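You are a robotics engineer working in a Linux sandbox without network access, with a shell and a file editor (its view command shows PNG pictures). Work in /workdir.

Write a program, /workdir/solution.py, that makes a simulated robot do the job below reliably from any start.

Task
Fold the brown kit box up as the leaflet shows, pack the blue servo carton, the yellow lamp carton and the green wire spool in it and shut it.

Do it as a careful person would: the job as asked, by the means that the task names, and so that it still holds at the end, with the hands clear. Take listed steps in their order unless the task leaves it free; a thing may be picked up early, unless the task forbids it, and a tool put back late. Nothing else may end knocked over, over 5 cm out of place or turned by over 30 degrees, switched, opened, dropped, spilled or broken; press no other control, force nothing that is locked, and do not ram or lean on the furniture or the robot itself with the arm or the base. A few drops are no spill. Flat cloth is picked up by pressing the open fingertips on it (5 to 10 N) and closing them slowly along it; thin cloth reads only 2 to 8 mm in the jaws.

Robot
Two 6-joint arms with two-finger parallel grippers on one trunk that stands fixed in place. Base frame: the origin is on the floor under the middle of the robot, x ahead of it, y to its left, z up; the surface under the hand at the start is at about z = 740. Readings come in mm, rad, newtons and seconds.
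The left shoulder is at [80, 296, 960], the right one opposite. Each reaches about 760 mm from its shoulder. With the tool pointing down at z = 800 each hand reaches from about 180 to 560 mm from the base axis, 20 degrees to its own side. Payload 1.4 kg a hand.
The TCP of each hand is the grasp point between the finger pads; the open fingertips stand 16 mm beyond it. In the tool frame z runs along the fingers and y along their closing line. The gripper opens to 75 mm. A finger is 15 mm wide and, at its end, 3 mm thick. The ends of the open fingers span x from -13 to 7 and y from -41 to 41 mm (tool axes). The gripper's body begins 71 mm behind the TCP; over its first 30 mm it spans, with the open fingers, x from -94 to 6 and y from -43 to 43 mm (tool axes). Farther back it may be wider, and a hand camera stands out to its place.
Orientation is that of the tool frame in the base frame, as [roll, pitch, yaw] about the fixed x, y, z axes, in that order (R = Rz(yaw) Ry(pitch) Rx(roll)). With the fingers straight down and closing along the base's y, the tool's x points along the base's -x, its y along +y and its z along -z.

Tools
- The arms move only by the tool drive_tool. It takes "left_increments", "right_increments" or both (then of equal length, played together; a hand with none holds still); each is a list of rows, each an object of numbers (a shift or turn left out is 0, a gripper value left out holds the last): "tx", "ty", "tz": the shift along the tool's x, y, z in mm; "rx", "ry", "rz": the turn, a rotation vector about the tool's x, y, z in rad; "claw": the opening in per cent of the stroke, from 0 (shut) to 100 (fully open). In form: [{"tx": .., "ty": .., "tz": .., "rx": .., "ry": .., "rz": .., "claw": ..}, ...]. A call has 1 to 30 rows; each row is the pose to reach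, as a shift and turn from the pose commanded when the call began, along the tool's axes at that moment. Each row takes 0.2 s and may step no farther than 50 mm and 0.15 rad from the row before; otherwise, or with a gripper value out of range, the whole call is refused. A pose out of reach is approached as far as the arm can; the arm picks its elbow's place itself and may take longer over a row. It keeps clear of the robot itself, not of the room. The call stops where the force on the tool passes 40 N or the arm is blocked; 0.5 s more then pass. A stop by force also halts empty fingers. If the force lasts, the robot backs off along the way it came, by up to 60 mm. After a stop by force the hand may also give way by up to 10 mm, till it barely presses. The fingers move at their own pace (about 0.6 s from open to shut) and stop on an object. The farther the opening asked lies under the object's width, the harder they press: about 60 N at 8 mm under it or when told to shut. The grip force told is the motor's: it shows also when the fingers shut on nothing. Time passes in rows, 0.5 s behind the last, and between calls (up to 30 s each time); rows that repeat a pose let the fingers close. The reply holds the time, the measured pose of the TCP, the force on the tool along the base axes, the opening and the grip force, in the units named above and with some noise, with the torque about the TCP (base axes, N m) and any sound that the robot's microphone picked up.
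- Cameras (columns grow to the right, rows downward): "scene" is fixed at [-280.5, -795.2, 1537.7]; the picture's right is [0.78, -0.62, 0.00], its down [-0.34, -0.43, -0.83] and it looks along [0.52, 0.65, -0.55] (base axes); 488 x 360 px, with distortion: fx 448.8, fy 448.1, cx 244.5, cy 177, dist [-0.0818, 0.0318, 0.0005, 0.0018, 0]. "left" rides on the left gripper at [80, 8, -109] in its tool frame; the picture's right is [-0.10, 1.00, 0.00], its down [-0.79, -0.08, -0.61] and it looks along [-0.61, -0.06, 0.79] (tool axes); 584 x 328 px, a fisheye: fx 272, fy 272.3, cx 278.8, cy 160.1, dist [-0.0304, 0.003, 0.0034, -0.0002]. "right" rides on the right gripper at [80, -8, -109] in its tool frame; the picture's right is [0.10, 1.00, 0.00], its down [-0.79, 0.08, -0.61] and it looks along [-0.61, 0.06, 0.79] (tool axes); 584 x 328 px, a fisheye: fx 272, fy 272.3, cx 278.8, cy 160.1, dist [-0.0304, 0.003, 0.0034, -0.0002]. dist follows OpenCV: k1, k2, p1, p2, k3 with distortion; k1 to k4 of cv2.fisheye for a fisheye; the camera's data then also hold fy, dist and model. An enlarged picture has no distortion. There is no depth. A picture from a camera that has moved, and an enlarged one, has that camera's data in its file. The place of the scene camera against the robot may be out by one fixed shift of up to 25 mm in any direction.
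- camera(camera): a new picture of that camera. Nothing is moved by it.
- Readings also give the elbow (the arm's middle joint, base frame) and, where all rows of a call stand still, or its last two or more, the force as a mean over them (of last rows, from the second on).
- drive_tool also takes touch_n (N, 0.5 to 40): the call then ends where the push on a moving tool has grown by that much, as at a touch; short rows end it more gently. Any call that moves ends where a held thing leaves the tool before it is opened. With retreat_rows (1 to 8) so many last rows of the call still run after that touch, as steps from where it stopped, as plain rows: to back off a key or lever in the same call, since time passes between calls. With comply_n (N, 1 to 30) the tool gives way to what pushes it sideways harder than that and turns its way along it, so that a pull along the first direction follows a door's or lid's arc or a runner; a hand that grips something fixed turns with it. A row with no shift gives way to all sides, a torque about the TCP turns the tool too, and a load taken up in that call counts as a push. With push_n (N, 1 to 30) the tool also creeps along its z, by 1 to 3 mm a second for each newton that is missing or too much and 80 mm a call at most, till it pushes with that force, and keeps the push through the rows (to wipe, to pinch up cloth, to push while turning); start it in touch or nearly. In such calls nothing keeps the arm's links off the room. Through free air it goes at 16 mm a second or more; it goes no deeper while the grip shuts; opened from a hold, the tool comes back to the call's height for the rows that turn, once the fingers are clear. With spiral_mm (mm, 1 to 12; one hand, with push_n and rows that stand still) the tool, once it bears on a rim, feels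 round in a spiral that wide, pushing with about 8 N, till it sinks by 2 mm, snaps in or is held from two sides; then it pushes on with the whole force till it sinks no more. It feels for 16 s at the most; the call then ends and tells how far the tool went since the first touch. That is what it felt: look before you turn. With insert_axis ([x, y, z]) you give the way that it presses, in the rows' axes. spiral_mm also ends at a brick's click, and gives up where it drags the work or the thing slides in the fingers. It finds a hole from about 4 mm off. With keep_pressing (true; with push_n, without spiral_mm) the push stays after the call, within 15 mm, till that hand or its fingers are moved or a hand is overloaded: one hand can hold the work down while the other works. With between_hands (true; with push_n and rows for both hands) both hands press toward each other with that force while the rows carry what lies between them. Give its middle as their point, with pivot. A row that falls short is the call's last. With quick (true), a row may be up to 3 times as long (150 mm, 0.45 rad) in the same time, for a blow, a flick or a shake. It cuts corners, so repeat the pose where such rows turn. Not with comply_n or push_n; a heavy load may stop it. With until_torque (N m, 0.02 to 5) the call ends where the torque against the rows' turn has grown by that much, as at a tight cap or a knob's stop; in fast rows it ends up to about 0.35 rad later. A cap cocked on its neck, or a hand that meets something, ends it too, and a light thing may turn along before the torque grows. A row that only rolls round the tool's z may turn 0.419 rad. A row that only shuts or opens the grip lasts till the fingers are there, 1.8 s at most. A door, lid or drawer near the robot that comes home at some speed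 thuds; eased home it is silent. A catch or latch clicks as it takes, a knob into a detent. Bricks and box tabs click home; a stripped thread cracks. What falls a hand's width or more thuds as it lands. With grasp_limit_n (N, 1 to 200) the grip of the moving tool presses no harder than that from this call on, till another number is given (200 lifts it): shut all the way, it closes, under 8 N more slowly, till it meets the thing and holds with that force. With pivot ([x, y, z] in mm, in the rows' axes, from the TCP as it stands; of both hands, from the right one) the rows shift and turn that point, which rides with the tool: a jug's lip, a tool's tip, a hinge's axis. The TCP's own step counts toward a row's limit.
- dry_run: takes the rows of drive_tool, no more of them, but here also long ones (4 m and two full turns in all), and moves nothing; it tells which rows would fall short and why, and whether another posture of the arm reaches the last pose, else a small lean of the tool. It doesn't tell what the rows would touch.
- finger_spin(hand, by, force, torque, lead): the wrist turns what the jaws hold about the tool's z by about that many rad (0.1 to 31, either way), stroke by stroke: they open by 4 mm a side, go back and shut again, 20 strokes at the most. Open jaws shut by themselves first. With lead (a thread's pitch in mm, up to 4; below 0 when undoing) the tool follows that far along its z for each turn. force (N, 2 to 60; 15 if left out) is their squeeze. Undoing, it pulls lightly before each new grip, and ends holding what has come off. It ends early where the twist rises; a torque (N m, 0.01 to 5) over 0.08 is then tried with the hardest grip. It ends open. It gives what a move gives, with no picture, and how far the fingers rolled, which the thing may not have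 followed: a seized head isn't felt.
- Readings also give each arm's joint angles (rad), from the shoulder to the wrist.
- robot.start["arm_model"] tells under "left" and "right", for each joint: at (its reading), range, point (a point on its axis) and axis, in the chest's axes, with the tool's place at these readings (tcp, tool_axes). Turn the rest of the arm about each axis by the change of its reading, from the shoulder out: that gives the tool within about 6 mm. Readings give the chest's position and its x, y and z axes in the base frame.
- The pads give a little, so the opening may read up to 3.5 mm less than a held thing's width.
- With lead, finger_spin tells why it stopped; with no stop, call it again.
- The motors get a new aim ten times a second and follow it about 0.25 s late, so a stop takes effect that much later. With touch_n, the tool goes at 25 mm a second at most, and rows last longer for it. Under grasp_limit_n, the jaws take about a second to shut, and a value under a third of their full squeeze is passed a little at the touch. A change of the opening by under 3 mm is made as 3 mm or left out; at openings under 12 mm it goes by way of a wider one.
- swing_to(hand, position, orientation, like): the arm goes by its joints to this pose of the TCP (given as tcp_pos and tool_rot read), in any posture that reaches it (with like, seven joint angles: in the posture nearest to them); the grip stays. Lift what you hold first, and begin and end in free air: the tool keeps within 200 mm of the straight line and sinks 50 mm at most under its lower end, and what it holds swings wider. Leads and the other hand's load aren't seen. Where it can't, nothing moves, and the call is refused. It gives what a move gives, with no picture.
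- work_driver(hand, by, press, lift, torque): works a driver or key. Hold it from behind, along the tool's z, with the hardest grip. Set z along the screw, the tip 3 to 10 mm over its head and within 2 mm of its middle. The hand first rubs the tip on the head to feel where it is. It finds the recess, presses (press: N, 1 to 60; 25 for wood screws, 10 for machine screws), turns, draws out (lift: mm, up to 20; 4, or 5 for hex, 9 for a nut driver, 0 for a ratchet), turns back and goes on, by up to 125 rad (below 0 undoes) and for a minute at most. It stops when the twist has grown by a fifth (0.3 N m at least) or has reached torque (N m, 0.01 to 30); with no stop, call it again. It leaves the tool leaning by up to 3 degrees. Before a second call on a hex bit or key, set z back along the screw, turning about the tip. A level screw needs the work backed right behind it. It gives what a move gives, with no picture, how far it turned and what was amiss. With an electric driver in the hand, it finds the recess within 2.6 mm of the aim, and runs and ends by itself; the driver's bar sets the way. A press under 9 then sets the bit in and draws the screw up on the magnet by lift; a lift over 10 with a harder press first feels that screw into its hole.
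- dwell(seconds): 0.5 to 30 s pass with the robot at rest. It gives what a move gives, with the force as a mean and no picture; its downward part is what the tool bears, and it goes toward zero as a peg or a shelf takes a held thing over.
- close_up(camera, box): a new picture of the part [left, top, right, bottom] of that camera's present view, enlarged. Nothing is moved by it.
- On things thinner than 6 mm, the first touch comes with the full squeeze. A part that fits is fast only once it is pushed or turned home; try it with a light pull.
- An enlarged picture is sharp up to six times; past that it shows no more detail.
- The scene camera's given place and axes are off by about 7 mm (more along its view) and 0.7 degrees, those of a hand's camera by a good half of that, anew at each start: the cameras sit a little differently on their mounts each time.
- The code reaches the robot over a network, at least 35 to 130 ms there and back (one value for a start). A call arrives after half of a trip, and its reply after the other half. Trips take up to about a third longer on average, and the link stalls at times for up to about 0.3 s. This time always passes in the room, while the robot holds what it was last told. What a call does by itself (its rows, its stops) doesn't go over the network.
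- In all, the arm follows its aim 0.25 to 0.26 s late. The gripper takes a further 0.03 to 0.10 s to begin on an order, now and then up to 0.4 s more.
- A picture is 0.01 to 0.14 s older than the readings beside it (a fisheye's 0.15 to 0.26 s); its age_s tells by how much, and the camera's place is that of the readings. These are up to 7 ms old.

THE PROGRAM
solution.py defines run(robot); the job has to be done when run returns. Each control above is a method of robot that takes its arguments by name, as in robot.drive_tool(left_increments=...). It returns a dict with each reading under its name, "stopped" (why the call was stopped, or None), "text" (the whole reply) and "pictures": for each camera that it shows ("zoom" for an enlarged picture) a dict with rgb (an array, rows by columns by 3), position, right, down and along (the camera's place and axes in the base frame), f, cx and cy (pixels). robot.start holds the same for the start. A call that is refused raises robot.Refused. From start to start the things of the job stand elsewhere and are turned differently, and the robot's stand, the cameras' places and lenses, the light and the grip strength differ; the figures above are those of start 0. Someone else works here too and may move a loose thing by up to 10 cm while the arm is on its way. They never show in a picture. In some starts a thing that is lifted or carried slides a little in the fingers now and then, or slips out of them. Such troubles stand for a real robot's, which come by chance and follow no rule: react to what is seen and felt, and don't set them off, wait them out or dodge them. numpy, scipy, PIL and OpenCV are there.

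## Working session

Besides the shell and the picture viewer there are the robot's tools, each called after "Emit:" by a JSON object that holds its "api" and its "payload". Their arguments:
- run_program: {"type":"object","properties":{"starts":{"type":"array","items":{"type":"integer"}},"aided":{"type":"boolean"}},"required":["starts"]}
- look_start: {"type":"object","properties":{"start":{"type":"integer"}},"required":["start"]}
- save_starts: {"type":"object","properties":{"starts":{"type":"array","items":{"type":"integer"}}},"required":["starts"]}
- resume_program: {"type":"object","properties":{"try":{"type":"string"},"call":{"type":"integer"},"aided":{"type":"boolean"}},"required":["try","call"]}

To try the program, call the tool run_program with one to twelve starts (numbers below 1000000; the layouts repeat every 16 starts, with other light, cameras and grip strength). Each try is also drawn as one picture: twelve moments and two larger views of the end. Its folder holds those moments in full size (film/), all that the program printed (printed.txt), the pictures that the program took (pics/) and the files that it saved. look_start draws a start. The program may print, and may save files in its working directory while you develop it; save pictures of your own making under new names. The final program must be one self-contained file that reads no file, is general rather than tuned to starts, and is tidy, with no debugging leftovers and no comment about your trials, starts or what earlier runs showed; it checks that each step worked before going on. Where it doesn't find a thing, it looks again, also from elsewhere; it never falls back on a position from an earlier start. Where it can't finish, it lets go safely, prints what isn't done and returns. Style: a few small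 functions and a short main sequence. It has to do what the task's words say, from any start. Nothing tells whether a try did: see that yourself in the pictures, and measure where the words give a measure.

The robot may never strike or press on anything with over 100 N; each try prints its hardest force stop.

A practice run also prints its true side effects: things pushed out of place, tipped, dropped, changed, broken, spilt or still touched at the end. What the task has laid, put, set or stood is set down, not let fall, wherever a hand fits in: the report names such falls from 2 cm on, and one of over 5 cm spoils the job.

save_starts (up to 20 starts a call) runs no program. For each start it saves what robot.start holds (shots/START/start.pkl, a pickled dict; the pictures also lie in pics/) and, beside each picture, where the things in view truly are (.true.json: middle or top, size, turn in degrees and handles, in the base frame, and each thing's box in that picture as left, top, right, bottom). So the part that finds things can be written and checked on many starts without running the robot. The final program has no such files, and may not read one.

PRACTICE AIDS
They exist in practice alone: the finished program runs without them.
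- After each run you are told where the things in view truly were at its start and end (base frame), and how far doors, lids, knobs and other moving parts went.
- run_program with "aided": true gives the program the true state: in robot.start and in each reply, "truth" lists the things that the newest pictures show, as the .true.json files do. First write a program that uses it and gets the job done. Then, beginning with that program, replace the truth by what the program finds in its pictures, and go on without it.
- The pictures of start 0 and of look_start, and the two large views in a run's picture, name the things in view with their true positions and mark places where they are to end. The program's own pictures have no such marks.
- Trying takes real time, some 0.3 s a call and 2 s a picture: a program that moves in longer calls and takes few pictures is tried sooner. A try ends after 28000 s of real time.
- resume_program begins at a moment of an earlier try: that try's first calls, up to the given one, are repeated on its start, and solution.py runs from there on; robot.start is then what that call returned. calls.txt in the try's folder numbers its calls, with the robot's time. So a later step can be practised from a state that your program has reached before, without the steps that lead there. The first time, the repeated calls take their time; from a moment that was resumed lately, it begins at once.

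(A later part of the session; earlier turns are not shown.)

```bash
cd /workdir/dev; cat p3_box.py p4_hand.py
```

```text
# ---------------------------------------------------------------- the box

CARD = 3.0


def strip(*half):
    """A panel that is symmetric about the blank's long axis, from its right half."""
    return [*half, *[(-x, y) for x, y in half[::-1]]]


# Name: parent, a point on the crease, the way from the crease into the flat panel, outline. The box frame lies
# under the middle of the base, with x toward the right side and y toward the lid.
PANELS = {
    "base": (None, (0, 0), (1, 0), strip((91.5, -81.5), (91.5, 81.5))),
    "front wall": ("base", (0, -81.5), (0, -1), strip((92.2, -129.5), (92.2, -81.5))),
    "wall top": ("front wall", (0, -129.5), (0, -1), strip((88.6, -136.4), (89, -129.5))),
    "inner wall": ("wall top", (0, -136.4), (0, -1),
                   strip((33, -182.1), (35, -185.2), (65, -185.2), (67, -182.1), (85.9, -182.1), (88.6, -136.4))),
    "back wall": ("base", (0, 81.5), (0, 1), strip((91.4, 81.5), (91.4, 130))),
    "lid": ("back wall", (0, 130), (0, 1), strip((87.4, 130), (87.4, 282.8))),
    "lid flap": ("lid", (0, 282.8), (0, 1), strip((82, 282.8), (70.4, 322.7))),
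}
for word, s in (("right", 1), ("left", -1)):
    for name, parent, crease, way, outline in (
            ("side", "base", (91.5, 0), (1, 0), [(91.5, -78.4), (139.5, -78.4), (139.5, 78.4), (91.5, 78.4)]),
            ("front ear", word + " side", (116, -78.4), (0, -1),
             [(95.1, -137.8), (127.6, -137.8), (137.6, -117.7), (137.6, -78.4), (95.1, -78.4)]),
            ("back ear", word + " side", (116, 78.4), (0, 1),
             [(94.8, 78.4), (137.5, 78.4), (137.5, 114.1), (127.4, 134.2), (94.8, 134.2)]),
            ("lid wing", "lid", (87.4, 220), (1, 0), [(87.4, 136.1), (95.3, 138.5), (103.7, 144.2), (112.4, 154.4), (120.4, 167.4),
                                                      (126.8, 180.8), (126.8, 260.8), (87.4, 276.2)])):
        PANELS[f"{word} {name}"] = (parent, (s * crease[0], crease[1]), (s * way[0], way[1]), [(s * x, y) for x, y in outline[::s]])


def crease_frame(name):
    """A panel's frame in the flat blank: x from its crease into it, y along the crease, z out of its inner face."""
    _, point, way, _ = PANELS[name]
    return frame((*point, CARD / 2), np.c_[(*way, 0), np.cross(Z, (*way, 0)), Z])


CREASES = list(PANELS)[1:]
JOINTS = {name: (inv(crease_frame(parent)) if parent else np.eye(4)) @ crease_frame(name) for name, (parent, *_) in PANELS.items()}
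OUTLINES = {name: apply(inv(crease_frame(name)), [(x, y, CARD / 2) for x, y in PANELS[name][3]]) for name in PANELS}
BOUNDS = {name: (points.min(0) - CARD / 2 * Z, points.max(0) + CARD / 2 * Z) for name, points in OUTLINES.items()}


class Box:
    """Where the box stands and how far each crease is folded, in degrees."""

    def __init__(self, pose, angles=None):
        self.pose, self.angles = pose, {**dict.fromkeys(PANELS, 0.0), **(angles or {})}

    def folded(self, angles):
        return Box(self.pose, {**self.angles, **angles})

    def changed(self, change):
        """The box shifted along its x and y, turned, and with each crease folded further."""
        return Box(self.pose @ frame((*change[:2], 0), rot(Z, change[2])),
                   {name: self.angles[name] + more for name, more in zip(CREASES, change[3:])})

    def frame(self, name, angle=None):
        """A panel's frame in the base frame; with an angle, as if its own crease were folded that far."""
        parent = PANELS[name][0]
        return (self.frame(parent) if parent else self.pose) @ JOINTS[name] @ frame(rotation=rot(-Y, self.angles[name] if angle is None else angle))

    def distances(self, points):
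        """From points (..., 3) to each panel."""
        T, (low, high) = inv([self.frame(name) for name in PANELS]), np.swapaxes(list(BOUNDS.values()), 0, 1)
        local = (points @ T[:, :3, :3].reshape(-1, 3).T).reshape(*points.shape[:-1], len(T), 3) + T[:, :3, 3]
        return block_distance(local, low, high)


# ---------------------------------------------------------------- the hands

class Trouble(Exception):
    """A step did not work and the job cannot go on."""


class OutOfReach(Trouble):
    """No hand can do a move where the box stands."""


class Stage(NamedTuple):
    """A moment in a hand's work: the box's state, the tool's pose or a choice of poses, its opening and its push."""
    box: Box
    pose: np.ndarray
    width: float = 0
    force: np.ndarray = np.zeros(3)


class Work(NamedTuple):
    """A choice of paths for a hand: their stages for a given box, what the fingers may touch, and each path's cost."""
    stages_for: Callable
    touched: list
    cost: np.ndarray

    def path(self, box, n):
        return [stage._replace(pose=stage.pose[n]) for stage in self.stages_for(box)]


def linger(rows, count):
    return rows + rows[-1:] * count


class Hand:
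    """One arm. Poses are true poses in the base frame; the readings' errors are calibrated out."""

    STIFFNESS = np.array([80.0, 80.0, 80.0, 10.0, 10.0, 10.0])
    FLEX = np.array([0, 0.0005, 0.002, 0.008, 0.008, 0])
    FRICTION = np.array([0.003, 0.006, 0.004, 0.003, 0.003, 0.004])
    MOST_YIELD = 0.29

    def __init__(self, rig, side):
        start = rig.robot.start
        self.rig, self.side, self.chain = rig, side, Chain(start, side)
        self.offsets, self.lead, self.load = np.zeros((3, 6))
        self.command = self.reading()
        self.goal, self.width, self.unsure = self.pose(), self.opening(), True
        self.mount = inv(self.reading()) @ camera_pose(start["pictures"][side])
        self.home = self.pointing((250, -400 * self.chain.sign, 1000), 0, 0)

    @property
    def other(self):
        return self.rig.hands[self.side == "left"]

    def pointing(self, position, tilt, roll):
        """The pose in which the fingers point down and, by the tilt, away from the arm's base."""
        away = np.asarray(position)[..., :2] - self.chain.base
        heading = np.degrees(np.arctan2(away[..., 1], away[..., 0]))
        return frame(position, rot(Z, heading) @ rot(Y, 180 - tilt) @ rot(Z, roll))

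    def reading(self):
        rotation = Rotation.from_euler("xyz", self.rig.reply[self.side + "_tool_rot"])
        return frame(self.rig.reply[self.side + "_tcp_pos"], rotation.as_matrix())

    def opening(self):
        return self.rig.reply[self.side + "_gripper_width"]

    def torque(self):
        """What the joints press with, from how far they trail their command."""
        lag = self.chain.solve(self.command)[0] - self.chain.solve(self.reading())[0]
        return self.STIFFNESS * (lag - np.clip(lag, -0.008, 0.008))

    def joint_error(self, q, torque=0):
        return self.offsets + self.FLEX * (self.chain.gravity(q) - torque)

    def pose(self, reading=None):
        reading, torque = (self.reading(), self.torque()) if reading is None else (reading, 0)
        q = self.chain.solve(reading)[0]
        return self.chain.pose(q + self.joint_error(q, torque)) @ inv(self.chain.pose(q)) @ reading

    def command_for(self, pose):
        q = self.chain.solve(pose)[0]
        aim = q - self.joint_error(q - self.offsets, self.load) + self.lead + self.load / self.STIFFNESS
        return self.chain.pose(aim) @ inv(self.chain.pose(q)) @ pose

    def plan(self, pose, width=None, force=(0, 0, 0), point=(0, 0, TIP_Z), step=20.0):
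        """Commands and openings that lead to a pose in which the tool's point presses with a force.

        Each joint is led by what its friction holds it back, and by what it yields under the force."""
        width = self.width if width is None else width
        q, end = self.chain.solve(self.goal)[0], self.chain.solve(pose)[0]
        J = self.chain.jacobian(end)
        load = J.T @ np.r_[force, np.cross(pose[:3, :3] @ point, force)] / 1000
        load /= max(1, norm(J[3:] @ (load / self.STIFFNESS)) / self.MOST_YIELD)
        d, give = log6(inv(self.goal) @ pose), J @ ((load - self.load) / self.STIFFNESS)
        count = int(max((norm(d[:3]) + norm(give[:3])) / step, (norm(d[3:]) + norm(give[3:])) / min(0.125, step * 0.008),
                        abs(width - self.width) / 40)) + 1
        start, rows = (self.goal, self.load, self.width), []
        for k in np.arange(1, count + 1) / count:
            self.goal = start[0] @ exp6(d * k)
            self.load, self.width = start[1] + k * (load - start[1]), start[2] + k * (width - start[2])
            last, q = q, self.chain.solve(self.goal)[0]
            self.lead = np.clip(self.lead + 2 * (q - last), -self.FRICTION, self.FRICTION)
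            rows.append((self.command_for(self.goal), self.width))
        return rows

    def increments(self, rows):
        steps = [[*log6(inv(self.command) @ command), np.clip(width / 0.75, 0, 100)] for command, width in rows]
        self.command = rows[-1][0]
        return {self.side + "_increments": [dict(zip(("tx", "ty", "tz", "rx", "ry", "rz", "claw"), map(float, s))) for s in steps]}

    def drive(self, rows, grip=200, others=()):
        """Play the rows, along with those of the other hand; False where the robot stopped them."""
        count = max(len(rows), len(others))
        jobs = [(hand, own + own[-1:] * (count - len(own))) for hand, own in ((self, rows), (self.other, others)) if own]
        for k in range(0, count, 30):
            call = {key: value for hand, own in jobs for key, value in hand.increments(own[k:k + 30]).items()}
            self.rig.reply = self.rig.robot.drive_tool(**call, grasp_limit_n=grip)
            cut = [hand for hand, _ in jobs if self.rig.reply["stopped"] or f"{hand.side} hand out of reach" in self.rig.reply["text"]]
            for hand in cut:
                hand.command, hand.load, hand.unsure = hand.reading(), np.zeros(6), True
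                hand.goal = hand.pose()
            if cut:
                return False
        return True

    def shortfall(self, point):
        """The force that would take the tool's point the rest of the way to its goal."""
        J = self.chain.jacobian(self.chain.solve(self.goal)[0])
        J = J[:3] + np.cross(J[3:].T, self.goal[:3, :3] @ point).T
        return np.linalg.solve(J / self.STIFFNESS @ J.T / 1000, apply(self.goal, point) - apply(self.pose(), point))

    def move(self, *poses, grip=200, **how):
        return self.drive([row for pose in poses for row in self.plan(pose, **how)], grip)

    def swing(self, pose):
        """Go through free air by the joints; this also makes the commanded pose known."""
        self.goal, self.unsure, (self.lead, self.load) = pose, False, np.zeros((2, 6))
        self.command = self.command_for(pose)
        self.rig.reply = self.rig.robot.swing_to(hand=self.side, position=self.command[:3, 3].tolist(),
                                                 orientation=Rotation.from_matrix(self.command[:3, :3]).as_euler("xyz").tolist())

    def clearance(self, poses, width, box, touched=()):
        """Least distance to the robot's shelf, the table and the box; the fingers may touch the named things."""
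        balls = self.chain.balls(poses, width)[..., :-Chain.UPPER_BALLS, :]
        points = balls[..., :3]
        near = np.concatenate([box.distances(points), points[..., 2:] - TABLE_Z,
                               np.stack([block_distance(points, *block) for block in ROBOT_BLOCKS], -1)], -1)
        near[..., :Chain.FINGER_BALLS, [[*PANELS, "table"].index(name) for name in touched]] = np.inf
        return (near.min(-1) - balls[..., 3]).min(-1)

    def shortlist(self, stages, touched, cost):
        """The paths through the stages that this arm can follow, best first, and their ease: 1 is easy, 0 is at a limit."""
        q, room = self.chain.solve(np.stack([stage.pose for stage in stages], 1))
        ease = np.minimum(np.minimum(room / 0.3, (2.55 - q[..., 2]) / 0.4).min(-1), 1)
        ease[abs(np.diff(q, axis=1)).max((1, 2)) > 2] = 0
        order = np.argsort(cost - ease + self.rig.random.uniform(0, 0.1, len(ease)))
        order, found = order[ease[order] > 0], np.zeros(0, int)
        while len(order) and len(found) < 150:
            some, order = order[:200], order[200:]
            for box, poses, width, _ in stages:
                ease[some] = np.minimum(ease[some], self.clearance(poses[some], width, box, touched) / 6)
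                some = some[ease[some] > 0]
            found = np.r_[found, some]
        found = found[np.argsort((cost - ease)[found])]
        return found, ease[found]

    def route(self, pose, width):
        """Poses along a way by the joints that keeps clear of everything; two bends in it are tried here and there."""
        start, end = self.chain.solve(self.goal)[0], self.chain.solve(pose)[0]
        avoid, random = self.other.chain.balls(self.other.goal, self.other.width), self.rig.random
        bends, best = np.linspace(start, end, 5)[[1, 3]], (np.inf, None)
        for trial in range(300):
            tried = bends + (trial > 0) * random.normal(0, random.choice((0.05, 0.15, 0.35)), (2, 6)) * random.permutation((trial % 2, 1))[:, None]
            stops = [start, *np.clip(tried, self.chain.low + 0.08, self.chain.high - 0.08), end]
            T = np.concatenate([[self.goal], *map(self.chain.sweep, stops, stops[1:])])
            free = np.minimum(self.clearance(T, width, self.rig.box), gap(self.chain.balls(T, width), avoid) - 20)
            steps = np.arange(len(T))
            lack = np.minimum(25, np.minimum(free[0] + 2 * steps, free[-1] + 2 * steps[::-1]) - 4) - free
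            if lack.clip(0).sum() + len(T) / 2 < best[0]:
                bends, best = tried, (lack.clip(0).sum() + len(T) / 2, lack.max(), [*T[1:-1], pose])
            if best[1] <= 0:
                break
        if best[1] > 15:
            raise Trouble(f"no free way for the {self.side} hand")
        return best[2]

    def travel(self, pose, width=None):
        for step in (44, 20, 10):
            width = self.width if width is None else width
            if self.move(*self.route(pose, width), width=width, step=step):
                return self.swing(pose) if self.unsure else None
        raise Trouble(f"the {self.side} arm is blocked")

    def approach(self, pose, width):
        """Go to where a piece of work begins, with the other hand out of the way, and look at the box."""
        self.other.park()
        self.travel(pose, width)
        observe(self)

    def park(self):
        if norm(log6(inv(self.goal) @ self.home)) > 1:
            self.travel(self.home)

    def picture(self):
        self.rig.reply = self.rig.robot.dwell(seconds=0.5)
        return self.rig.robot.camera(camera=self.side)["pictures"][self.side]


class Rig:
    """The robot, its last readings and what is known of the box."""

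    def __init__(self, robot):
        self.robot, self.reply, self.box = robot, robot.start, None
        self.random = np.random.default_rng(0)
        self.hands = [Hand(self, "left"), Hand(self, "right")]

    def choose(self, stages, touched, cost):
        """The hand and the number of the path that suit best."""
        options = [(ease - cost[n], hand, n) for hand in self.hands
                   for n, ease in zip(*hand.shortlist(stages, touched, cost))]
        if not options:
            raise OutOfReach("the work is out of reach")
        return max(options, key=lambda option: option[0])[1:]
```

```bash
cd /workdir/dev; cat p5_see.py; cat an21.py; cat x_common.py; cat logs.py
```

```text
# ---------------------------------------------------------------- seeing the box

def table_grey(rgb):
    """The colour cast of a camera, from the bright and dull parts of its picture."""
    pixels = rgb.reshape(-1, 3) + 1.0
    light = pixels.mean(1)
    grey = np.median(pixels[(light > np.median(light)) & (pixels[:, 0] < 1.35 * pixels[:, 2]) & (pixels.max(1) < 248)], 0)
    return grey / grey.mean()


class View:
    """A picture with its camera's pose, its colours, and the balls of the arms that may hide things in it."""

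    def __init__(self, picture, camera, grey, arms):
        self.picture, self.camera = picture, camera
        self.arms = arms[norm(arms[:, :3] - camera[:3, 3], axis=1) > arms[:, 3] + 25]
        red, green, blue = cv2.split(cv2.GaussianBlur(picture["rgb"] / grey, (0, 0), 0.7) + 3)
        self.light, self.warmth = (red + green + blue) / 3, red - blue
        warm, lush, lit = np.log(red / blue), np.log(green / red), self.light > 22
        self.colours = {"brown": lit & (warm > 0.17) & (lush < -0.24 * warm) & (lush > -0.55 * warm),
                        "yellow": lit & (warm > 0.6) & (lush > -0.24 * warm) & (lush < 0),
                        "blue": lit & (warm < -0.4) & (blue > 1.1 * green),
                        "green": lit & (lush > 0.33) & (green > 1.08 * blue)}

    def pixels(self, points):
        return project(self.picture, apply(inv(self.camera), points))

    def shows(self, points):
        """Whether the points are in the picture with no arm in front of them."""
        rays, balls = points - self.camera[:3, 3], self.arms[:, :3] - self.camera[:3, 3]
        ahead = unit(rays) @ balls.T
        hidden = (ahead > np.sqrt((balls * balls).sum(1) - self.arms[:, 3] ** 2)) & (ahead < norm(rays, axis=-1, keepdims=True) + 20)
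        return inside_picture(self.picture, self.pixels(points), 4) & ~hidden.any(-1) & (unit(rays) @ self.camera[:3, 2] > 0.5)


def edge_samples():
    """Points along all the panels' outlines: the panel's number, the point and the outline's direction in its frame."""
    rows = [(k, a + t * (b - a), unit(b - a)) for k, outline in enumerate(OUTLINES.values())
            for a, b in zip(outline, np.roll(outline, -1, 0)) for t in np.arange(3, norm(b - a) - 1, 6) / norm(b - a)]
    return map(np.array, zip(*rows))


def hangs_on(panel, crease):
    return panel is not None and (panel == crease or hangs_on(PANELS[panel][0], crease))


EDGE_PANEL, EDGE_POINT, EDGE_WAY = edge_samples()
HANGS_ON = np.array([[hangs_on(panel, crease) for crease in CREASES] for panel in PANELS])
STENCILS = np.array([cv2.fillPoly(np.zeros((220, 200), np.uint8), [(outline[:, :2] + (5, 110)).round().astype(int)], 1)
                     for outline in OUTLINES.values()])


def first_hit(frames, eye, points):
    """The panel that each ray from the eye through the points meets first, or -1, and how far behind its point."""
    local = inv(frames)
    origin, rays = apply_each(local, eye)[:, None], unit(points - eye) @ np.swapaxes(local[:, :3, :3], 1, 2)
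    far = -origin[..., 2] / (rays[..., 2] + 1e-9)
    x, y = np.moveaxis(np.clip(origin[..., :2] + far[..., None] * rays[..., :2] + (5.5, 110.5), 0, (199, 219)).astype(int), -1, 0)
    far = np.where((far > 0) & (STENCILS[np.arange(len(frames))[:, None], y, x] > 0), far, np.inf)
    return np.where(far.min(0) < np.inf, far.argmin(0), -1), far.min(0) - norm(points - eye, axis=-1)


def visible_edges(view, box):
    """The box's edges that show in a view: points, directions across them, a pixel's size there, whether card lies
    behind, and how far they shift with the box's pose, its creases and the camera's pose."""
    frames, eye = np.array([box.frame(name) for name in PANELS]), view.camera[:3, 3]
    own = frames[EDGE_PANEL]
    points, along = ((own[:, :3, :3] @ v[..., None])[..., 0] for v in (EDGE_POINT, EDGE_WAY))
    normal, sight = own[:, :3, 2], points + own[:, :3, 3] - eye
    outward = np.cross(along, normal)
    points = eye + sight - CARD / 2 * normal * np.sign(dot(normal, sight) * dot(outward, sight))[:, None]
    across, size = unit(np.cross(along, sight)), norm(sight, axis=1) / view.picture["f"]
    across *= np.sign(dot(across, outward))[:, None]
    inner, _ = first_hit(frames, eye, points - across * (2.5 * size + CARD / 2 * abs(dot(across, normal)))[:, None])
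    outer, behind = first_hit(frames, eye, points + across * (2.5 * size + 1)[:, None])
    contrast = (outer < 0) | (abs(dot(normal, frames[outer, :3, 2])) < 0.85) & (behind > -10)
    seen = (inner == EDGE_PANEL) & contrast & view.shows(points) & (abs(dot(along, unit(sight))) < 0.93)
    points, across = points[seen], across[seen]

    def turning(pivots, axes):
        return np.radians(np.einsum("npk,pk->np", np.cross(points[:, None] - pivots, across[:, None]), axes))

    shift = np.c_[across @ box.pose[:3, :2], turning(box.pose[None, :3, 3], Z[None]),
                  turning(frames[1:, :3, 3], -frames[1:, :3, 1]) * HANGS_ON[EDGE_PANEL[seen]],
                  -across @ view.camera[:3, :3], -turning(eye[None], view.camera[:3, :3].T)]
    return points, across, size[seen], outer[seen] >= 0, shift


def edge_offsets(view, points, across, size, on_card, spread):
    """How far across from each point the picture shows an edge, or nan; the spread tells how far off it may be."""
    steps = np.arange(-1, 1.001, 1 / 60)[None] * 30 * size[:, None]
    pixels = view.pixels(points[:, None] + steps[..., None] * across[:, None])
    light, warmth = sample(view.light, pixels), sample(view.warmth, pixels)
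    fall = np.where(on_card[:, None], abs(light[:, :-4] - light[:, 4:]), warmth[:, :-4] - warmth[:, 4:])
    a, b, c, steps = fall[:, :-2], fall[:, 1:-1], fall[:, 2:], steps[:, 3:-3]
    strength = b / (np.minimum(light[:, :-6], light[:, 6:]) + 10)
    merit = (b >= a) * (b > c) * (strength > 0.06) * np.sqrt(strength.clip(0, 0.3)) * np.exp(-0.5 * (steps / spread[:, None]) ** 2)
    best = np.arange(len(points)), merit.argmax(1)
    offsets = steps[best] + size / 4 * ((a - c) / np.minimum(a - 2 * b + c, -1e-6))[best]
    return np.where(merit[best] > 0.01, offsets, np.nan)


class Fit(NamedTuple):
    """A box fitted to a picture, with the camera's pose, the doubt that is left, and how many edge points match and miss."""
    box: Box
    camera: np.ndarray
    doubt: np.ndarray
    matches: int
    misses: int

    @property
    def merit(self):
        return self.matches - self.misses


def fit_box(view, box, doubt, start=0):
    """Fit the box's pose, its creases and the camera's pose to the edges in a view. The doubt tells how far off
    each of them may be, in mm and degrees, and the start where to begin."""
    view, camera, x = copy(view), view.camera, start + 0 * doubt
    for share in (0.7, 0.45, 0.25, 0.12, 0.06, 0.03, 0):
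        view.camera, fitted = camera @ exp6(np.r_[x[-6:-3], np.radians(x[-3:])]), box.changed(x[:-6])
        points, across, size, on_card, shift = visible_edges(view, fitted)
        noise, vague = 0.4 + size * (0.4 + 0.5 * on_card), share * norm(shift * doubt, axis=1)
        offsets = edge_offsets(view, points, across, size, on_card, np.hypot(vague, 2 * noise))
        wanted, step = np.nan_to_num(offsets), 0 * x
        for scale in (1, 0.5, 0.3, 0.3):
            weights = np.isfinite(offsets) / (np.hypot(noise, scale * vague) ** 2 + (wanted - shift @ step) ** 2) / 3
            information = shift.T @ (weights[:, None] * shift) + np.diag(doubt ** -2.0)
            step = np.linalg.solve(information, shift.T @ (weights * wanted) - x / doubt ** 2)
        x = x + step
    matches = np.sum(abs(offsets - shift @ step) < 1.2 * noise)
    return Fit(box.changed(x[:-6]), camera @ exp6(np.r_[x[-6:-3], np.radians(x[-3:])]), np.sqrt(np.diag(inv(information))),
               matches, len(points) - matches)
from logs import *
from lib2 import *
import time,sys
np.set_printoptions(precision=1,suppress=True,linewidth=200)
for n,o in OUTLINES.items(): assert cv2.contourArea(o[:,:2].astype('f4'),True)>0,n; assert o[:,0].min()>-4 and o[:,0].max()<190 and abs(o[:,1]).max()<105,n
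st=pickle.load(open('/workdir/shots/2/start.pkl','rb')); GREY={c:table_grey(st['pictures'][c]['rgb']) for c in('left','right')}
SH=[''.join(w[0] for w in k.split()) for k in CREASES]
def view_of(e): return View(e['pic'],e['pose']@e['mount'],GREY[e['side']],np.vstack(e['balls']))
def draw(v,fit,s=1.5):
    v=copy(v); v.camera=fit.camera; im=cv2.resize(v.picture['rgb'],None,fx=s,fy=s,interpolation=cv2.INTER_CUBIC)
    p,a,size,card,J=visible_edges(v,fit.box); o=edge_offsets(v,p,a,size,card,2+0*size)
    for u,ok,c in zip(v.pixels(p),abs(o)<1.2*(.4+size*(.4+.5*card)),card): cv2.circle(im,tuple(int(t) for t in (u+.5)*s),2,((0,255,255) if c else (0,255,0)) if ok else (255,0,0),-1)
    return im
if __name__=='__main__':
  L=load(45,46,50,52,53,54,55); rng=np.random.default_rng(0); ims=[]; t0=time.time(); E=[]
  for e in L:
    v=view_of(e); T=Box(*e['true']); d=np.r_[3,3,1,[5]*14,1,1,1,.3,.3,.3]
    err=rng.normal(size=17)*d[:17]; err[3:]*=[T.angles[c]>3 for c in CREASES]; d[3:17]=[5 if T.angles[c]>3 else .7 for c in CREASES]
    f=fit_box(v,T.changed(err),d); dp=log6(inv(T.pose)@f.box.pose)
    da=np.array([f.box.angles[c]-T.angles[c] for c in CREASES]); E+=[(s,a,q) for s,a,q,q0 in zip(SH,da,f.doubt[3:17],d[3:17]) if q0>1]
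    print(e['id'],f.matches,f.misses,dp[:2],'%.1f'%np.degrees(dp[5]),f.doubt[:3],' '.join(f'{s}{a:+.0f}/{q:.1f}' for s,a,q,q0 in zip(SH,da,f.doubt[3:17],d[3:17]) if q<3 and q0>1 and abs(a)>2.5))
    im=draw(v,f,1); cv2.putText(im,e['id'],(5,20),0,.6,(255,255,0),2); ims.append(im)
  print((time.time()-t0)/len(L))
  for lo,hi in ((0,1),(1,1.5),(1.5,2),(2,3),(3,6)):
    a=np.array([a for s,a,q in E if lo<=q<hi]); print(lo,len(a),np.percentile(abs(a),(50,90,99)))
  sheet(ims[::6][:12],3,scale=.9)

import pickle, time, os
np.set_printoptions(precision=1,suppress=True,linewidth=200)
LOG=[]; TRUE={}; TRACE=[]
def truth(rig):
    r=rig.reply
    for t in r.get('truth',[]):
        n=t['name'][14:] or 'base'
        if t['name'].startswith('brown kit box') and n in PANELS:
            if 'moves' in t: TRUE[n]=t['now']
            if n=='base': TRUE['pose']=frame([t['centre'][0],t['centre'][1],740],rot(Z,t['yaw']))
    b=Box(TRUE['pose'],{k:v for k,v in TRUE.items() if k!='pose'})
    pts=[(apply(inv(b.pose)@b.frame(n),(BOUNDS[n][0]+BOUNDS[n][1])/2),t['centre']) for t in r.get('truth',[]) for n in [t['name'][14:]] if t['name'].startswith('brown kit box') and n in ('lid','lid flap','inner wall','front wall','back wall') and 'centre' in t]
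    num=den=0
    for p,c in pts:
        d=apply(inv(b.pose),c); num+=p[0]*d[1]-p[1]*d[0]; den+=p[:2]@p[:2]
    b.pose=b.pose@frame(rotation=rot(Z,np.degrees(num/(den+100**2))))
    return b
SHORT={''.join(w[0] for w in k.split()):k for k in PANELS}
def show(b): return {s:round(float(b.angles[k])) for s,k in SHORT.items() if abs(b.angles[k])>1.5}
def rig_axes(h): return h.rig.box.pose[:3,:3]
def trace(h,tag):
    r=h.rig.reply
    TRACE.append(dict(tag=tag,side=h.side,reply={k:v for k,v in r.items() if k!='pictures'},box=h.rig.box.pose,hands=[dict(command=g.command,goal=g.goal,load=g.load,lead=g.lead,pose=g.pose(),reading=g.reading(),width=g.width) for g in h.rig.hands]))
    if 'truth' in r: print('  ',tag,f"w{h.opening():.0f}"*(h.opening()>1),(r['stopped'] or '')[:30],' '.join(f'{k}{v}' for k,v in show(truth(h.rig)).items() if abs(v-h.rig.box.angles[SHORT[k]])>1.5))
def true_observe(hand):
    rig=hand.rig; pic=hand.picture(); t=truth(rig); old=rig.box
    rig.box=Box(rig.shift@t.pose,t.angles)
    LOG.append(dict(side=hand.side,pic=pic,pose=hand.pose(),mount=hand.mount,true=(rig.box.pose,rig.box.angles),prior=(old.pose,old.angles),balls=[h.chain.balls(h.pose(),h.opening()) for h in rig.hands]))
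if 'observe' not in globals(): observe=true_observe
def save_state(rig,name='state.pkl'):
    pickle.dump(([{k:v for k,v in h.__dict__.items() if k not in('rig','chain')} for h in rig.hands],(rig.box.pose,rig.box.angles),[h.chain.__dict__ for h in rig.hands],{k:v for k,v in rig.__dict__.items() if k not in('robot','hands','box','reply')},TRUE),open(name,'wb'))
def mark(rig,tag):
    rig.reply=rig.robot.dwell(seconds=.55); save_state(rig,tag+'.pkl'); print('MARK',tag,round(rig.reply['clock'],1))
def load_state(robot,path):
    ds,B,cs,*rest=pickle.load(open('/workdir/runs/'+path,'rb')); rig=Rig.__new__(Rig); rig.robot=robot; rig.hands=[]; rig.random=np.random.default_rng(0)
    rig.reply=robot.dwell(seconds=.5)
    for d,c in zip(ds,cs):
        h=Hand.__new__(Hand); h.load=np.zeros(6); h.width=75.; h.unsure=False; h.__dict__.update(d); h.rig=rig; h.chain=Chain.__new__(Chain); h.chain.__dict__.update(c); rig.hands.append(h)
        h.__dict__.pop('reply',None); h.home=h.pointing((250,-400*h.chain.sign,1000),0,0)
    if rest: rig.__dict__.update(rest[0]); TRUE.update(rest[1]); rig.box=Box(*B)
    else: rig.box=Box(B); rig.shift=B@inv(truth(rig).pose)
    RIG[:]=[rig]; return rig
RIG=[]
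def run(robot):
    try: main(Spy(robot))
    except Trouble as e: print('TROUBLE',e)
    finally:
        pickle.dump(LOG,open('log.pkl','wb')); pickle.dump(TRACE,open('trace.pkl','wb'))
        if RIG: mark(RIG[0],'end')
class Spy:
    """prints what the robot says beyond its readings"""
    def __init__(s,robot): s.r=robot; s.start=robot.start; s.Refused=robot.Refused
    def __getattr__(s,name):
        f=getattr(s.r,name)
        def g(**k):
            r=f(**k)
            if name in('drive_tool','swing_to'):
                odd=[l for l in r['text'].split('\n') if l.strip() and not l.startswith(('clock','left_','right_','chest','truth','stops so far')) and 'joints allow' not in l]
                if odd: print('  SAYS',r['clock'],' | '.join(odd)[:260])
            return r
        return g
import pickle,glob,numpy as np
def load(*runs):
    out=[]
    for r in runs:
        f=glob.glob(f'/workdir/runs/{r:03d}_*/log.pkl')[0]
        for k,e in enumerate(pickle.load(open(f,'rb'))):
            if isinstance(e,dict): e['id']=f'{r}.{k}'; out.append(e)
    return out
def sheet(ims,cols,path='/workdir/v/a.png',scale=1):
    import cv2
    h,w=ims[0].shape[:2]; ims=[cv2.resize(i,(int(w*scale),int(h*scale)),interpolation=cv2.INTER_AREA if scale<1 else cv2.INTER_CUBIC) for i in ims]
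    ims+= [np.zeros_like(ims[0])]*(-len(ims)%cols)
    cv2.imwrite(path,np.vstack([np.hstack(ims[i:i+cols]) for i in range(0,len(ims),cols)])[...,::-1])
```

```bash
cd /workdir/dev; cat p6_fold.py
```

```text
# ---------------------------------------------------------------- folding

DOWN = rot(Y, 180)
TIP = np.array([-1.0, 0.0, TIP_Z])
HOLD_N = 17.0
FRONT = ("front wall", "wall top", "inner wall")


def set_of(peak):
    """The angle that a crease springs back to."""
    return 0.6 * np.maximum(peak - 13, 0)


def low_corner(turns):
    """The tool's x of the fingertips' lower corner."""
    return -1 - 7 * np.sign(turns[..., 2, 0].round(3))


def pry(rig, name):
    """One finger holds the card down, the other takes a flap's edge, and the hand tilts."""
    box, flat, tabs = rig.box, Box(rig.box.pose).frame(name), name == "inner wall"
    edge = apply(inv(flat) @ box.frame(name), (BOUNDS[name][1][0] - 3 * tabs, 0, -CARD / 2))
    back = min(70.5 - edge[0], 32)
    wide, narrow = 75, edge[0] + back
    along, lean, side, tilt = grid(np.linspace(-1, 1, 7) * (20 if tabs else 58), np.arange(-36, 37, 6), (1, -1), (42, 35, 28, 21))
    turns = rot(X, lean) @ rot(Z, 90 * side) @ DOWN

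    def tips(width):
        return np.c_[low_corner(turns), side * (width / 2 + 1.5), 0 * side + TIP_Z]

    def poses(width, slope, height=0):
        return flat @ frame((-back, 0, CARD / 2 + height) + np.multiply.outer(along, Y), rot(-Y, slope) @ turns) @ frame(-tips(width))

    hover = max(edge[2], 0) + 45
    lying = ["table", name, *(panel for panel in PANELS if box.frame(panel)[2, 2] > 0.7)]
    stages = [Stage(box, poses(wide, -2, hover), wide), Stage(box, poses(wide, -2), wide), Stage(box.folded({name: 60}), poses(narrow, tilt), wide)]
    hand, n = rig.choose(stages, lying, abs(lean) / 70 + abs(along) / 400 + (42 - tilt) / 50)
    hand.approach(poses(wide, -2, hover)[n], wide)
    flat = Box(rig.box.pose).frame(name)
    press, grip, tip = -19 * Z, 12 if edge[2] < 1.5 else 8, tips(narrow)[n]
    between = tip * (1, 0.5 if edge[2] < 1.5 else 0.8, 1)
    rows = hand.plan(poses(wide, -2, hover)[n]) + hand.plan(poses(wide, -2, 8)[n]) + hand.plan(poses(wide, -2)[n], step=8)
    rows += hand.plan(hand.goal, force=press, point=between) + hand.plan(poses(narrow, -2)[n], narrow, press, between)
    hand.drive(rows + hand.plan(hand.goal, 0, press, between)[-1:] * 2, grip)
    trace(hand, 'squeezed')
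    hand.move(poses(narrow - 4, tilt)[n], force=press, point=tip, step=35, grip=grip)
    trace(hand, 'tilted')
    rows = hand.plan(poses(wide, tilt)[n], wide, press / 4, tip)
    hand.drive(rows + hand.plan(poses(wide, tilt / 2, 25)[n]) + hand.plan(poses(wide, -2, 75)[n], step=30))
    observe(hand)
    print('pry', name, hand.side, 'along', along[n], 'lean', lean[n], 'side', side[n], 'tilt', tilt[n], '->', show(rig.box))


def pinches(rig, name):
    """Tool poses in a panel's frame that take it by its faces, and how awkward each is."""
    (low, high), random = BOUNDS[name], rig.random
    tips = random.uniform((max(6, high[0] - 45), low[1] + 10, 0), (high[0] - 19, high[1] - 10, 0), (1500, 3))
    lean, side = random.uniform(-60, 60, len(tips)), random.choice((0, 180), len(tips))
    turns = rot(Z, lean) @ rot(Y, -90) @ rot(Z, side + 90)
    return frame(tips, turns) @ frame(-TIP), abs(lean) / 150 + (tips[:, 0] - high[0] + 45) / 150


def carry(rig, name, plans, press=3):
    """Pinch a raised panel and lead it through the states of one of the plans; each plan comes with its cost."""
    (grips, awkward), options = pinches(rig, name), []

    def path(states, grips):
        middle = (BOUNDS[name][1][0] - 12) * X
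        held = [state.frame(name) for state in states]
        opened, away = held[0] @ frame(apply(inv(held[0]) @ rig.box.frame(name), middle) * Z / 2), frame(65 * X)
        return np.stack([panel @ grips for panel in (opened @ away, opened, *held, held[-1], held[-1] @ away)], -3)

    for states, cost in plans:
        widths, boxes = (50, 50, *[3] * len(states), 30, 30), (rig.box, rig.box, *states, states[-1], states[-1])
        for hand in rig.hands:
            found, ease = hand.shortlist([*map(Stage, boxes, np.swapaxes(path(states, grips), 0, 1), widths)], [name], awkward)
            options += [(ease[0] - awkward[found[0]] - cost, hand, states, grips[found[0]])] if len(found) else []
    if not options:
        raise OutOfReach(f"the {name} is out of reach")
    merit, hand, states, grip = max(options, key=lambda option: option[0])
    planned = rig.box.pose
    hand.approach(path(states, grip)[0], 50)
    states = [Box(state.pose @ inv(planned) @ rig.box.pose, state.angles) for state in states]
    poses = path(states, grip)
    print('carry', name, hand.side, round(merit, 2), apply(grip, TIP), grip[:3, 2], [show(s).get(''.join(w[0] for w in name.split())) for s in states])
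    hand.move(*poses[:2])
    hand.drive(hand.plan(poses[2], 20) + hand.plan(poses[2], 0)[-1:] * 3)
    trace(hand, 'pinched')
    hand.move(*poses[2:-2], force=-press * Z)
    trace(hand, 'carried')
    hand.drive(linger(hand.plan(poses[-2], 30), 2) + hand.plan(poses[-1]))
    rig.box = states[-1]
    observe(hand)
    print('->', show(rig.box), rig.box.pose[:2, 3], np.degrees(np.arctan2(*rig.box.pose[1::-1, 0])).round())


def slide(rig, name, pose):
    """Take the box by a raised wall and slide it to a pose."""
    box, way, plans = rig.box, log6(inv(rig.box.pose) @ pose), []
    for angle in box.angles[name] + np.arange(0, 37 if box.angles[name] < 70 else 1, 12):
        states = [Box(box.pose @ exp6(k * way), {**box.angles, name: angle}) for k in np.linspace(0, 1, 4)]
        plans.append(([*states, Box(pose, box.angles)], abs(angle - box.angles[name]) / 100))
    carry(rig, name, plans)


def leanings(tilts):
    """Turns of the tool in which the fingers lean from straight down in all directions."""
    tilt, heading, roll = grid(tilts, np.arange(0, 360, 30), np.arange(0, 360, 30))
    keep = (tilt > 0) | (heading == 0)
    return (rot(rot(Z, heading) @ X, tilt) @ rot(Z, roll) @ DOWN)[keep]


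def holding(rig, low=(-60, -55), high=(60, 55)):
    """The work of a hand that holds the base down somewhere in this part of it."""
    spots = np.c_[rig.random.uniform(low, high, (2000, 2)), np.full(2000, CARD)]
    holds = frame(spots, rig.random.choice(leanings((0, 12, 24, 36)), len(spots))) @ frame(-TIP)

    def stages_for(box):
        return [Stage(box, box.pose @ frame(height * Z) @ holds) for height in (70, 2)]

    return Work(stages_for, ["base", "table"], 2 + 2 * holds[:, 2, 2] + rig.random.uniform(0, 0.3, len(spots)))


def team(rig, box, work, hold):
    """The best way to share out two pieces of work: its merit, the hand that does the first, and the number of each path."""
    stages, holds, options = work.stages_for(box), hold.stages_for(box), []
    holds[1] = holds[1]._replace(box=stages[-2].box)
    for hand in rig.hands:
        works, ease = hand.shortlist(stages, work.touched, work.cost)
        helps, steady = hand.other.shortlist(holds, hold.touched, hold.cost) if len(works) else ((), ())
        if not len(helps):
            continue
        theirs = np.concatenate([hand.other.chain.balls(stage.pose[helps], stage.width) for stage in holds[1::3]], 1)
        for n, own in list(zip(works, ease))[:60:1 + len(works) // 30]:
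            balls = np.array([hand.chain.balls(stage.pose[n], stage.width) for stage in stages])
            merit = np.minimum(np.minimum(steady, own), (gap(balls[:, None], theirs).min(0) - 20) / 25)
            k = np.argmax(np.where(merit > 0, merit - hold.cost[helps], -9))
            options += [(merit[k] - hold.cost[helps[k]] - work.cost[n], hand, n, helps[k])] * int(merit[k] > 0)
    if not options:
        raise OutOfReach("the work is out of reach of two hands")
    print('team', round(max(o[0] for o in options), 2))
    return max(options, key=lambda option: option[0])


def take_places(rig, work, hold):
    """One hand holds the box down and the other goes to its first stage; gives that hand and both paths as the box now stands."""
    _, hand, n, k = team(rig, rig.box, work, hold)
    helper, first, (above, on, *_) = hand.other, work.path(rig.box, n)[0], hold.path(rig.box, k)
    if gap(hand.chain.balls(hand.goal, hand.width), helper.chain.balls(np.array([above.pose, on.pose]), 0)).min() < 40:
        hand.park()
    helper.travel(above.pose, 0)
    helper.drive(helper.plan(frame(12 * Z) @ on.pose) + helper.plan(frame(-2 * Z) @ on.pose, step=8)
                 + helper.plan(helper.goal, force=-HOLD_N * Z, point=TIP))
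    print('hold', helper.side, apply(inv(rig.box.pose) @ helper.pose(), (6, 0, TIP_Z)), (inv(rig.box.pose) @ helper.pose())[:3, 2].round(2).tolist())
    hand.travel(first.pose, first.width)
    observe(hand)
    first, *stages = work.path(rig.box, n)
    hand.move(first.pose)
    print('work', hand.side, (inv(rig.box.pose) @ stages[0].pose)[:3, [0, 2, 3]].T.round(2).tolist())
    return hand, stages, hold.path(rig.box, k)[2:]


def leave(hand, *poses):
    """Take the working hand away by these poses, then the holding one, and look at the box."""
    helper = hand.other
    hand.drive([row for pose in poses for row in hand.plan(pose)], others=helper.plan(helper.goal, force=-HOLD_N * Z, point=TIP))
    helper.move(helper.goal, frame(70 * Z) @ helper.goal)
    observe(hand)
    print('->', show(hand.rig.box))


def from_above(stages):
    """The stages, led by two in which the hand comes down to the first."""
    box, poses, width, _ = stages[0]
    return [Stage(box, frame(height * Z) @ poses, width) for height in (55, 10)] + stages


def bend(hand, stages, most, hold=-HOLD_N * Z, share=0.7):
    """Follow the stages against the card's spring, adding force up to the most where the hand falls short.

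    The other hand presses down and holds against the push."""
    helper, extra = hand.other, np.zeros(3)
    anchor = apply(helper.pose(), TIP)
    for _, pose, width, force in stages:
        for _ in range(2):
            rows = hand.plan(frame((apply(helper.pose(), TIP) - anchor) * (1, 1, 0)) @ pose, width, force + extra, TIP, step=15)
            holding = helper.plan(helper.goal, force=hold - (force + extra) * (share, share, 0), point=TIP)
            if not hand.drive(rows, others=holding) and "held thing" not in (hand.rig.reply["stopped"] or ""):
                return
            lag = apply(hand.goal, TIP) - apply(hand.pose(), TIP)
            trace(hand, f'{force @ rig_axes(hand)} {extra @ rig_axes(hand)} lag{lag @ rig_axes(hand)} {(apply(helper.pose(), TIP) - anchor) @ rig_axes(hand)}')
            extra = extra + 0.5 * hand.shortfall(TIP)
            extra *= min(1, most / (norm(extra) + 1e-9))
            if norm(lag) < 6 or norm(extra) > 0.99 * most:
                break


def finger_points(opening):
    """Points on the fingers' outer edges, in the tool frame."""
    z = np.arange(TIP_Z, -45, -1.5)
    x, y = np.interp(z, *FINGER_SLOPE) + 1.8 * (z > 15), 0.95 + np.interp(z, *FINGER_THICKNESS)
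    return np.vstack([np.c_[a + 0 * z, s * (b + opening / 2), z] for a, b in ((FINGER_EDGE_X, y), (x, y / 2 + 1.5)) for s in (1, -1)])


def touching(box, name, spot, turns):
    """Poses with these turns in which the shut fingers, their tip led toward a spot of a panel, first touch its outer face.

    Also gives how near the fingers then come to the panel 20 mm or more above the spot."""
    panel, (low, high) = box.frame(name), BOUNDS[name]
    local = (*spot, 0) + (finger_points(0) - TIP) @ np.swapaxes(turns, -1, -2) @ panel[:3, :3]
    depth = np.where(((local[..., :2] > low[:2]) & (local[..., :2] < high[:2])).all(-1), local[..., 2], -50)
    back = depth.max(-1).clip(0)
    poses = frame(apply(panel, (*spot, 0) - np.multiply.outer(back + CARD / 2, Z)), turns) @ frame(-TIP)
    return poses, back - np.where((local - (*spot, 0)) @ panel[2, :3] > 20, depth, -50).max(-1)


def push(rig, name, peak):
    """Push a side or an ear round with the shut fingers, so far that it springs back to square."""
    ear, rest = "ear" in name, rig.box.angles[name]
    turns, upright = leanings((0, 10, 20, 30)), Box(np.eye(4), rig.box.angles)
    spot = (40, -9 * np.sign(upright.frame(name)[2, 1])) if ear else (38, 0)

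    def stages_for(box):
        stages = []
        for angle in (rest - 20, *np.linspace(rest + 20, peak - 12, int((peak - rest) / 25)), peak):
            bent, strain = box.folded({name: angle}), np.clip(angle - max(rest, set_of(angle)), 0, None)
            spring = bent.frame(name)[:3, 2] * (0.03 * strain if ear else 0.11 * strain + 0.7 * max(angle - 136, 0))
            stages.append(Stage(box.folded({name: max(angle, rest)}), touching(bent, name, spot, box.pose[:3, :3] @ turns)[0], 0, spring))
        return from_above(stages)

    cost = 2 * norm(turns[:, :, 2] - unit(upright.frame(name, 45)[:3, 2] * (1, 1, 0) - 1.8 * Z), axis=1)
    if ear:
        cost = cost / 2 + sum(4 - touching(upright.folded({name: angle}), name, spot, turns)[1].clip(0, 4) for angle in (0, 25)) / 3
    hand, stages, _ = take_places(rig, Work(stages_for, [name, PANELS[name][0]], cost), holding(rig))
    bend(hand, stages, 3)
    rig.reply = rig.robot.dwell(seconds=3 if ear else 6 if peak > 120 else 0.5)
    trace(hand, 'held')
    back = [pose for box, pose, *_ in stages[1:] if box.angles[name] > 60][::-1]
    leave(hand, *back, frame(60 * Z) @ back[-1])


# Creases of the front wall, the wall top and the inner wall; where the leading fingertip is, from the front wall's crease
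# toward the lid and upward; the fingers' tilt and opening; the push toward the lid and upward.
RAISE = (((0, 26, 2), (-112, 7), 42, 0, (0, 0)), ((0, 26, 2), (-84, 8), 42, 0, (0, 0)),
         ((8, 40, 6), (-68, 26), 44, 0, (1.5, 0.7)), ((18, 45, 8), (-57, 47), 46, 0, (2, 1)),
         ((35, 47, 8), (-38, 63), 50, 25, (2, 1)), ((52, 48, 8), (-15, 70), 54, 50, (1.5, 0)),
         ((66, 52, 9), (3, 70), 55, 46, (1.5, -1.8)), ((75, 54, 9), (12, 70), 54, 44, (2, -2.5)),
         ((83, 54, 9), (19, 69), 52, 42, (3.5, -3)), ((90, 54, 9), (25, 67), 50, 41, (5, -4)), ((90, 54, 9), (26, 65), 48, 40, (4, -6)))
WRAP = (((90, 60, 10), (28, 62), 42, 40, (0, -6)), ((90, 74, 12), (35, 54), 28, 42, (-1, -8)),
        ((90, 86, 20), (38, 42), 15, 41, (-1, -9)), ((90, 90, 36), (35, 31), 7, 37, (-1, -9)),
        ((90, 90, 50), (31, 24), 3, 32, (0, -9)), ((90, 90, 64), (24, 18), 0, 25, (0, -9)),
        ((90, 90, 78), (16, 14), 0, 17, (0, -6)), ((90, 90, 90), (3, 12), 0, 0, (0, -3)))


def roll_front(rig):
    """Push the front wall up, roll its top over the ears and squeeze the inner wall down; True if its tabs clicked."""
    along, lean, side = grid((-15, 0, 15), np.arange(-32, 33, 4), (1, -1))

    def stages_for(box):
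        stages = []
        for angles, (y, z), tilt, width, force in RAISE + WRAP:
            turns = rot(X, tilt) @ rot(Y, lean) @ rot(Z, 90 + 90 * side) @ DOWN
            tips = np.c_[low_corner(turns), -side * (width / 2 + 3 * (sum(angles) < 170)), 0 * side + TIP_Z]
            poses = box.pose @ frame((0, y - 81.5, z) + np.multiply.outer(along, X), turns) @ frame(-tips)
            stages.append(Stage(box.folded(dict(zip(FRONT, angles))), poses, width, box.pose[:3, :3] @ (0, *force)))
        return from_above(stages)

    work = Work(stages_for, ["table", *FRONT, "right front ear", "left front ear"], abs(lean) / 80 + abs(along) / 100)
    hand, stages, _ = take_places(rig, work, holding(rig))
    bend(hand, stages[:-1], 6)
    end, heard = stages[-1][1], ""
    for grip, down in ((45, 6), (18, 18), (13, 18), (10, 14), (8, 10)):
        hand.drive(linger(hand.plan(end, 0, -down * Z, TIP), 6), grip)
        trace(hand, f'squeezed {grip}')
        heard += rig.reply["text"]
        if "click" in heard:
            break
    hand.drive(linger(hand.plan(end, 30), 2))
    rig.box = stages[-1][0]
    leave(hand, frame(90 * Z) @ end)
    return "click" in heard


def fold_up(rig, name, least):
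    """Fold a side or an ear so far that it springs back to square."""
    for _ in range(10):
        if rig.box.angles[name] >= least:
            return
        if "ear" in name or rig.box.angles[name] > 35:
            push(rig, name, 160 if "ear" in name else 147)
        else:
            pry(rig, name)
    raise Trouble(f"the {name} does not stay folded")
```

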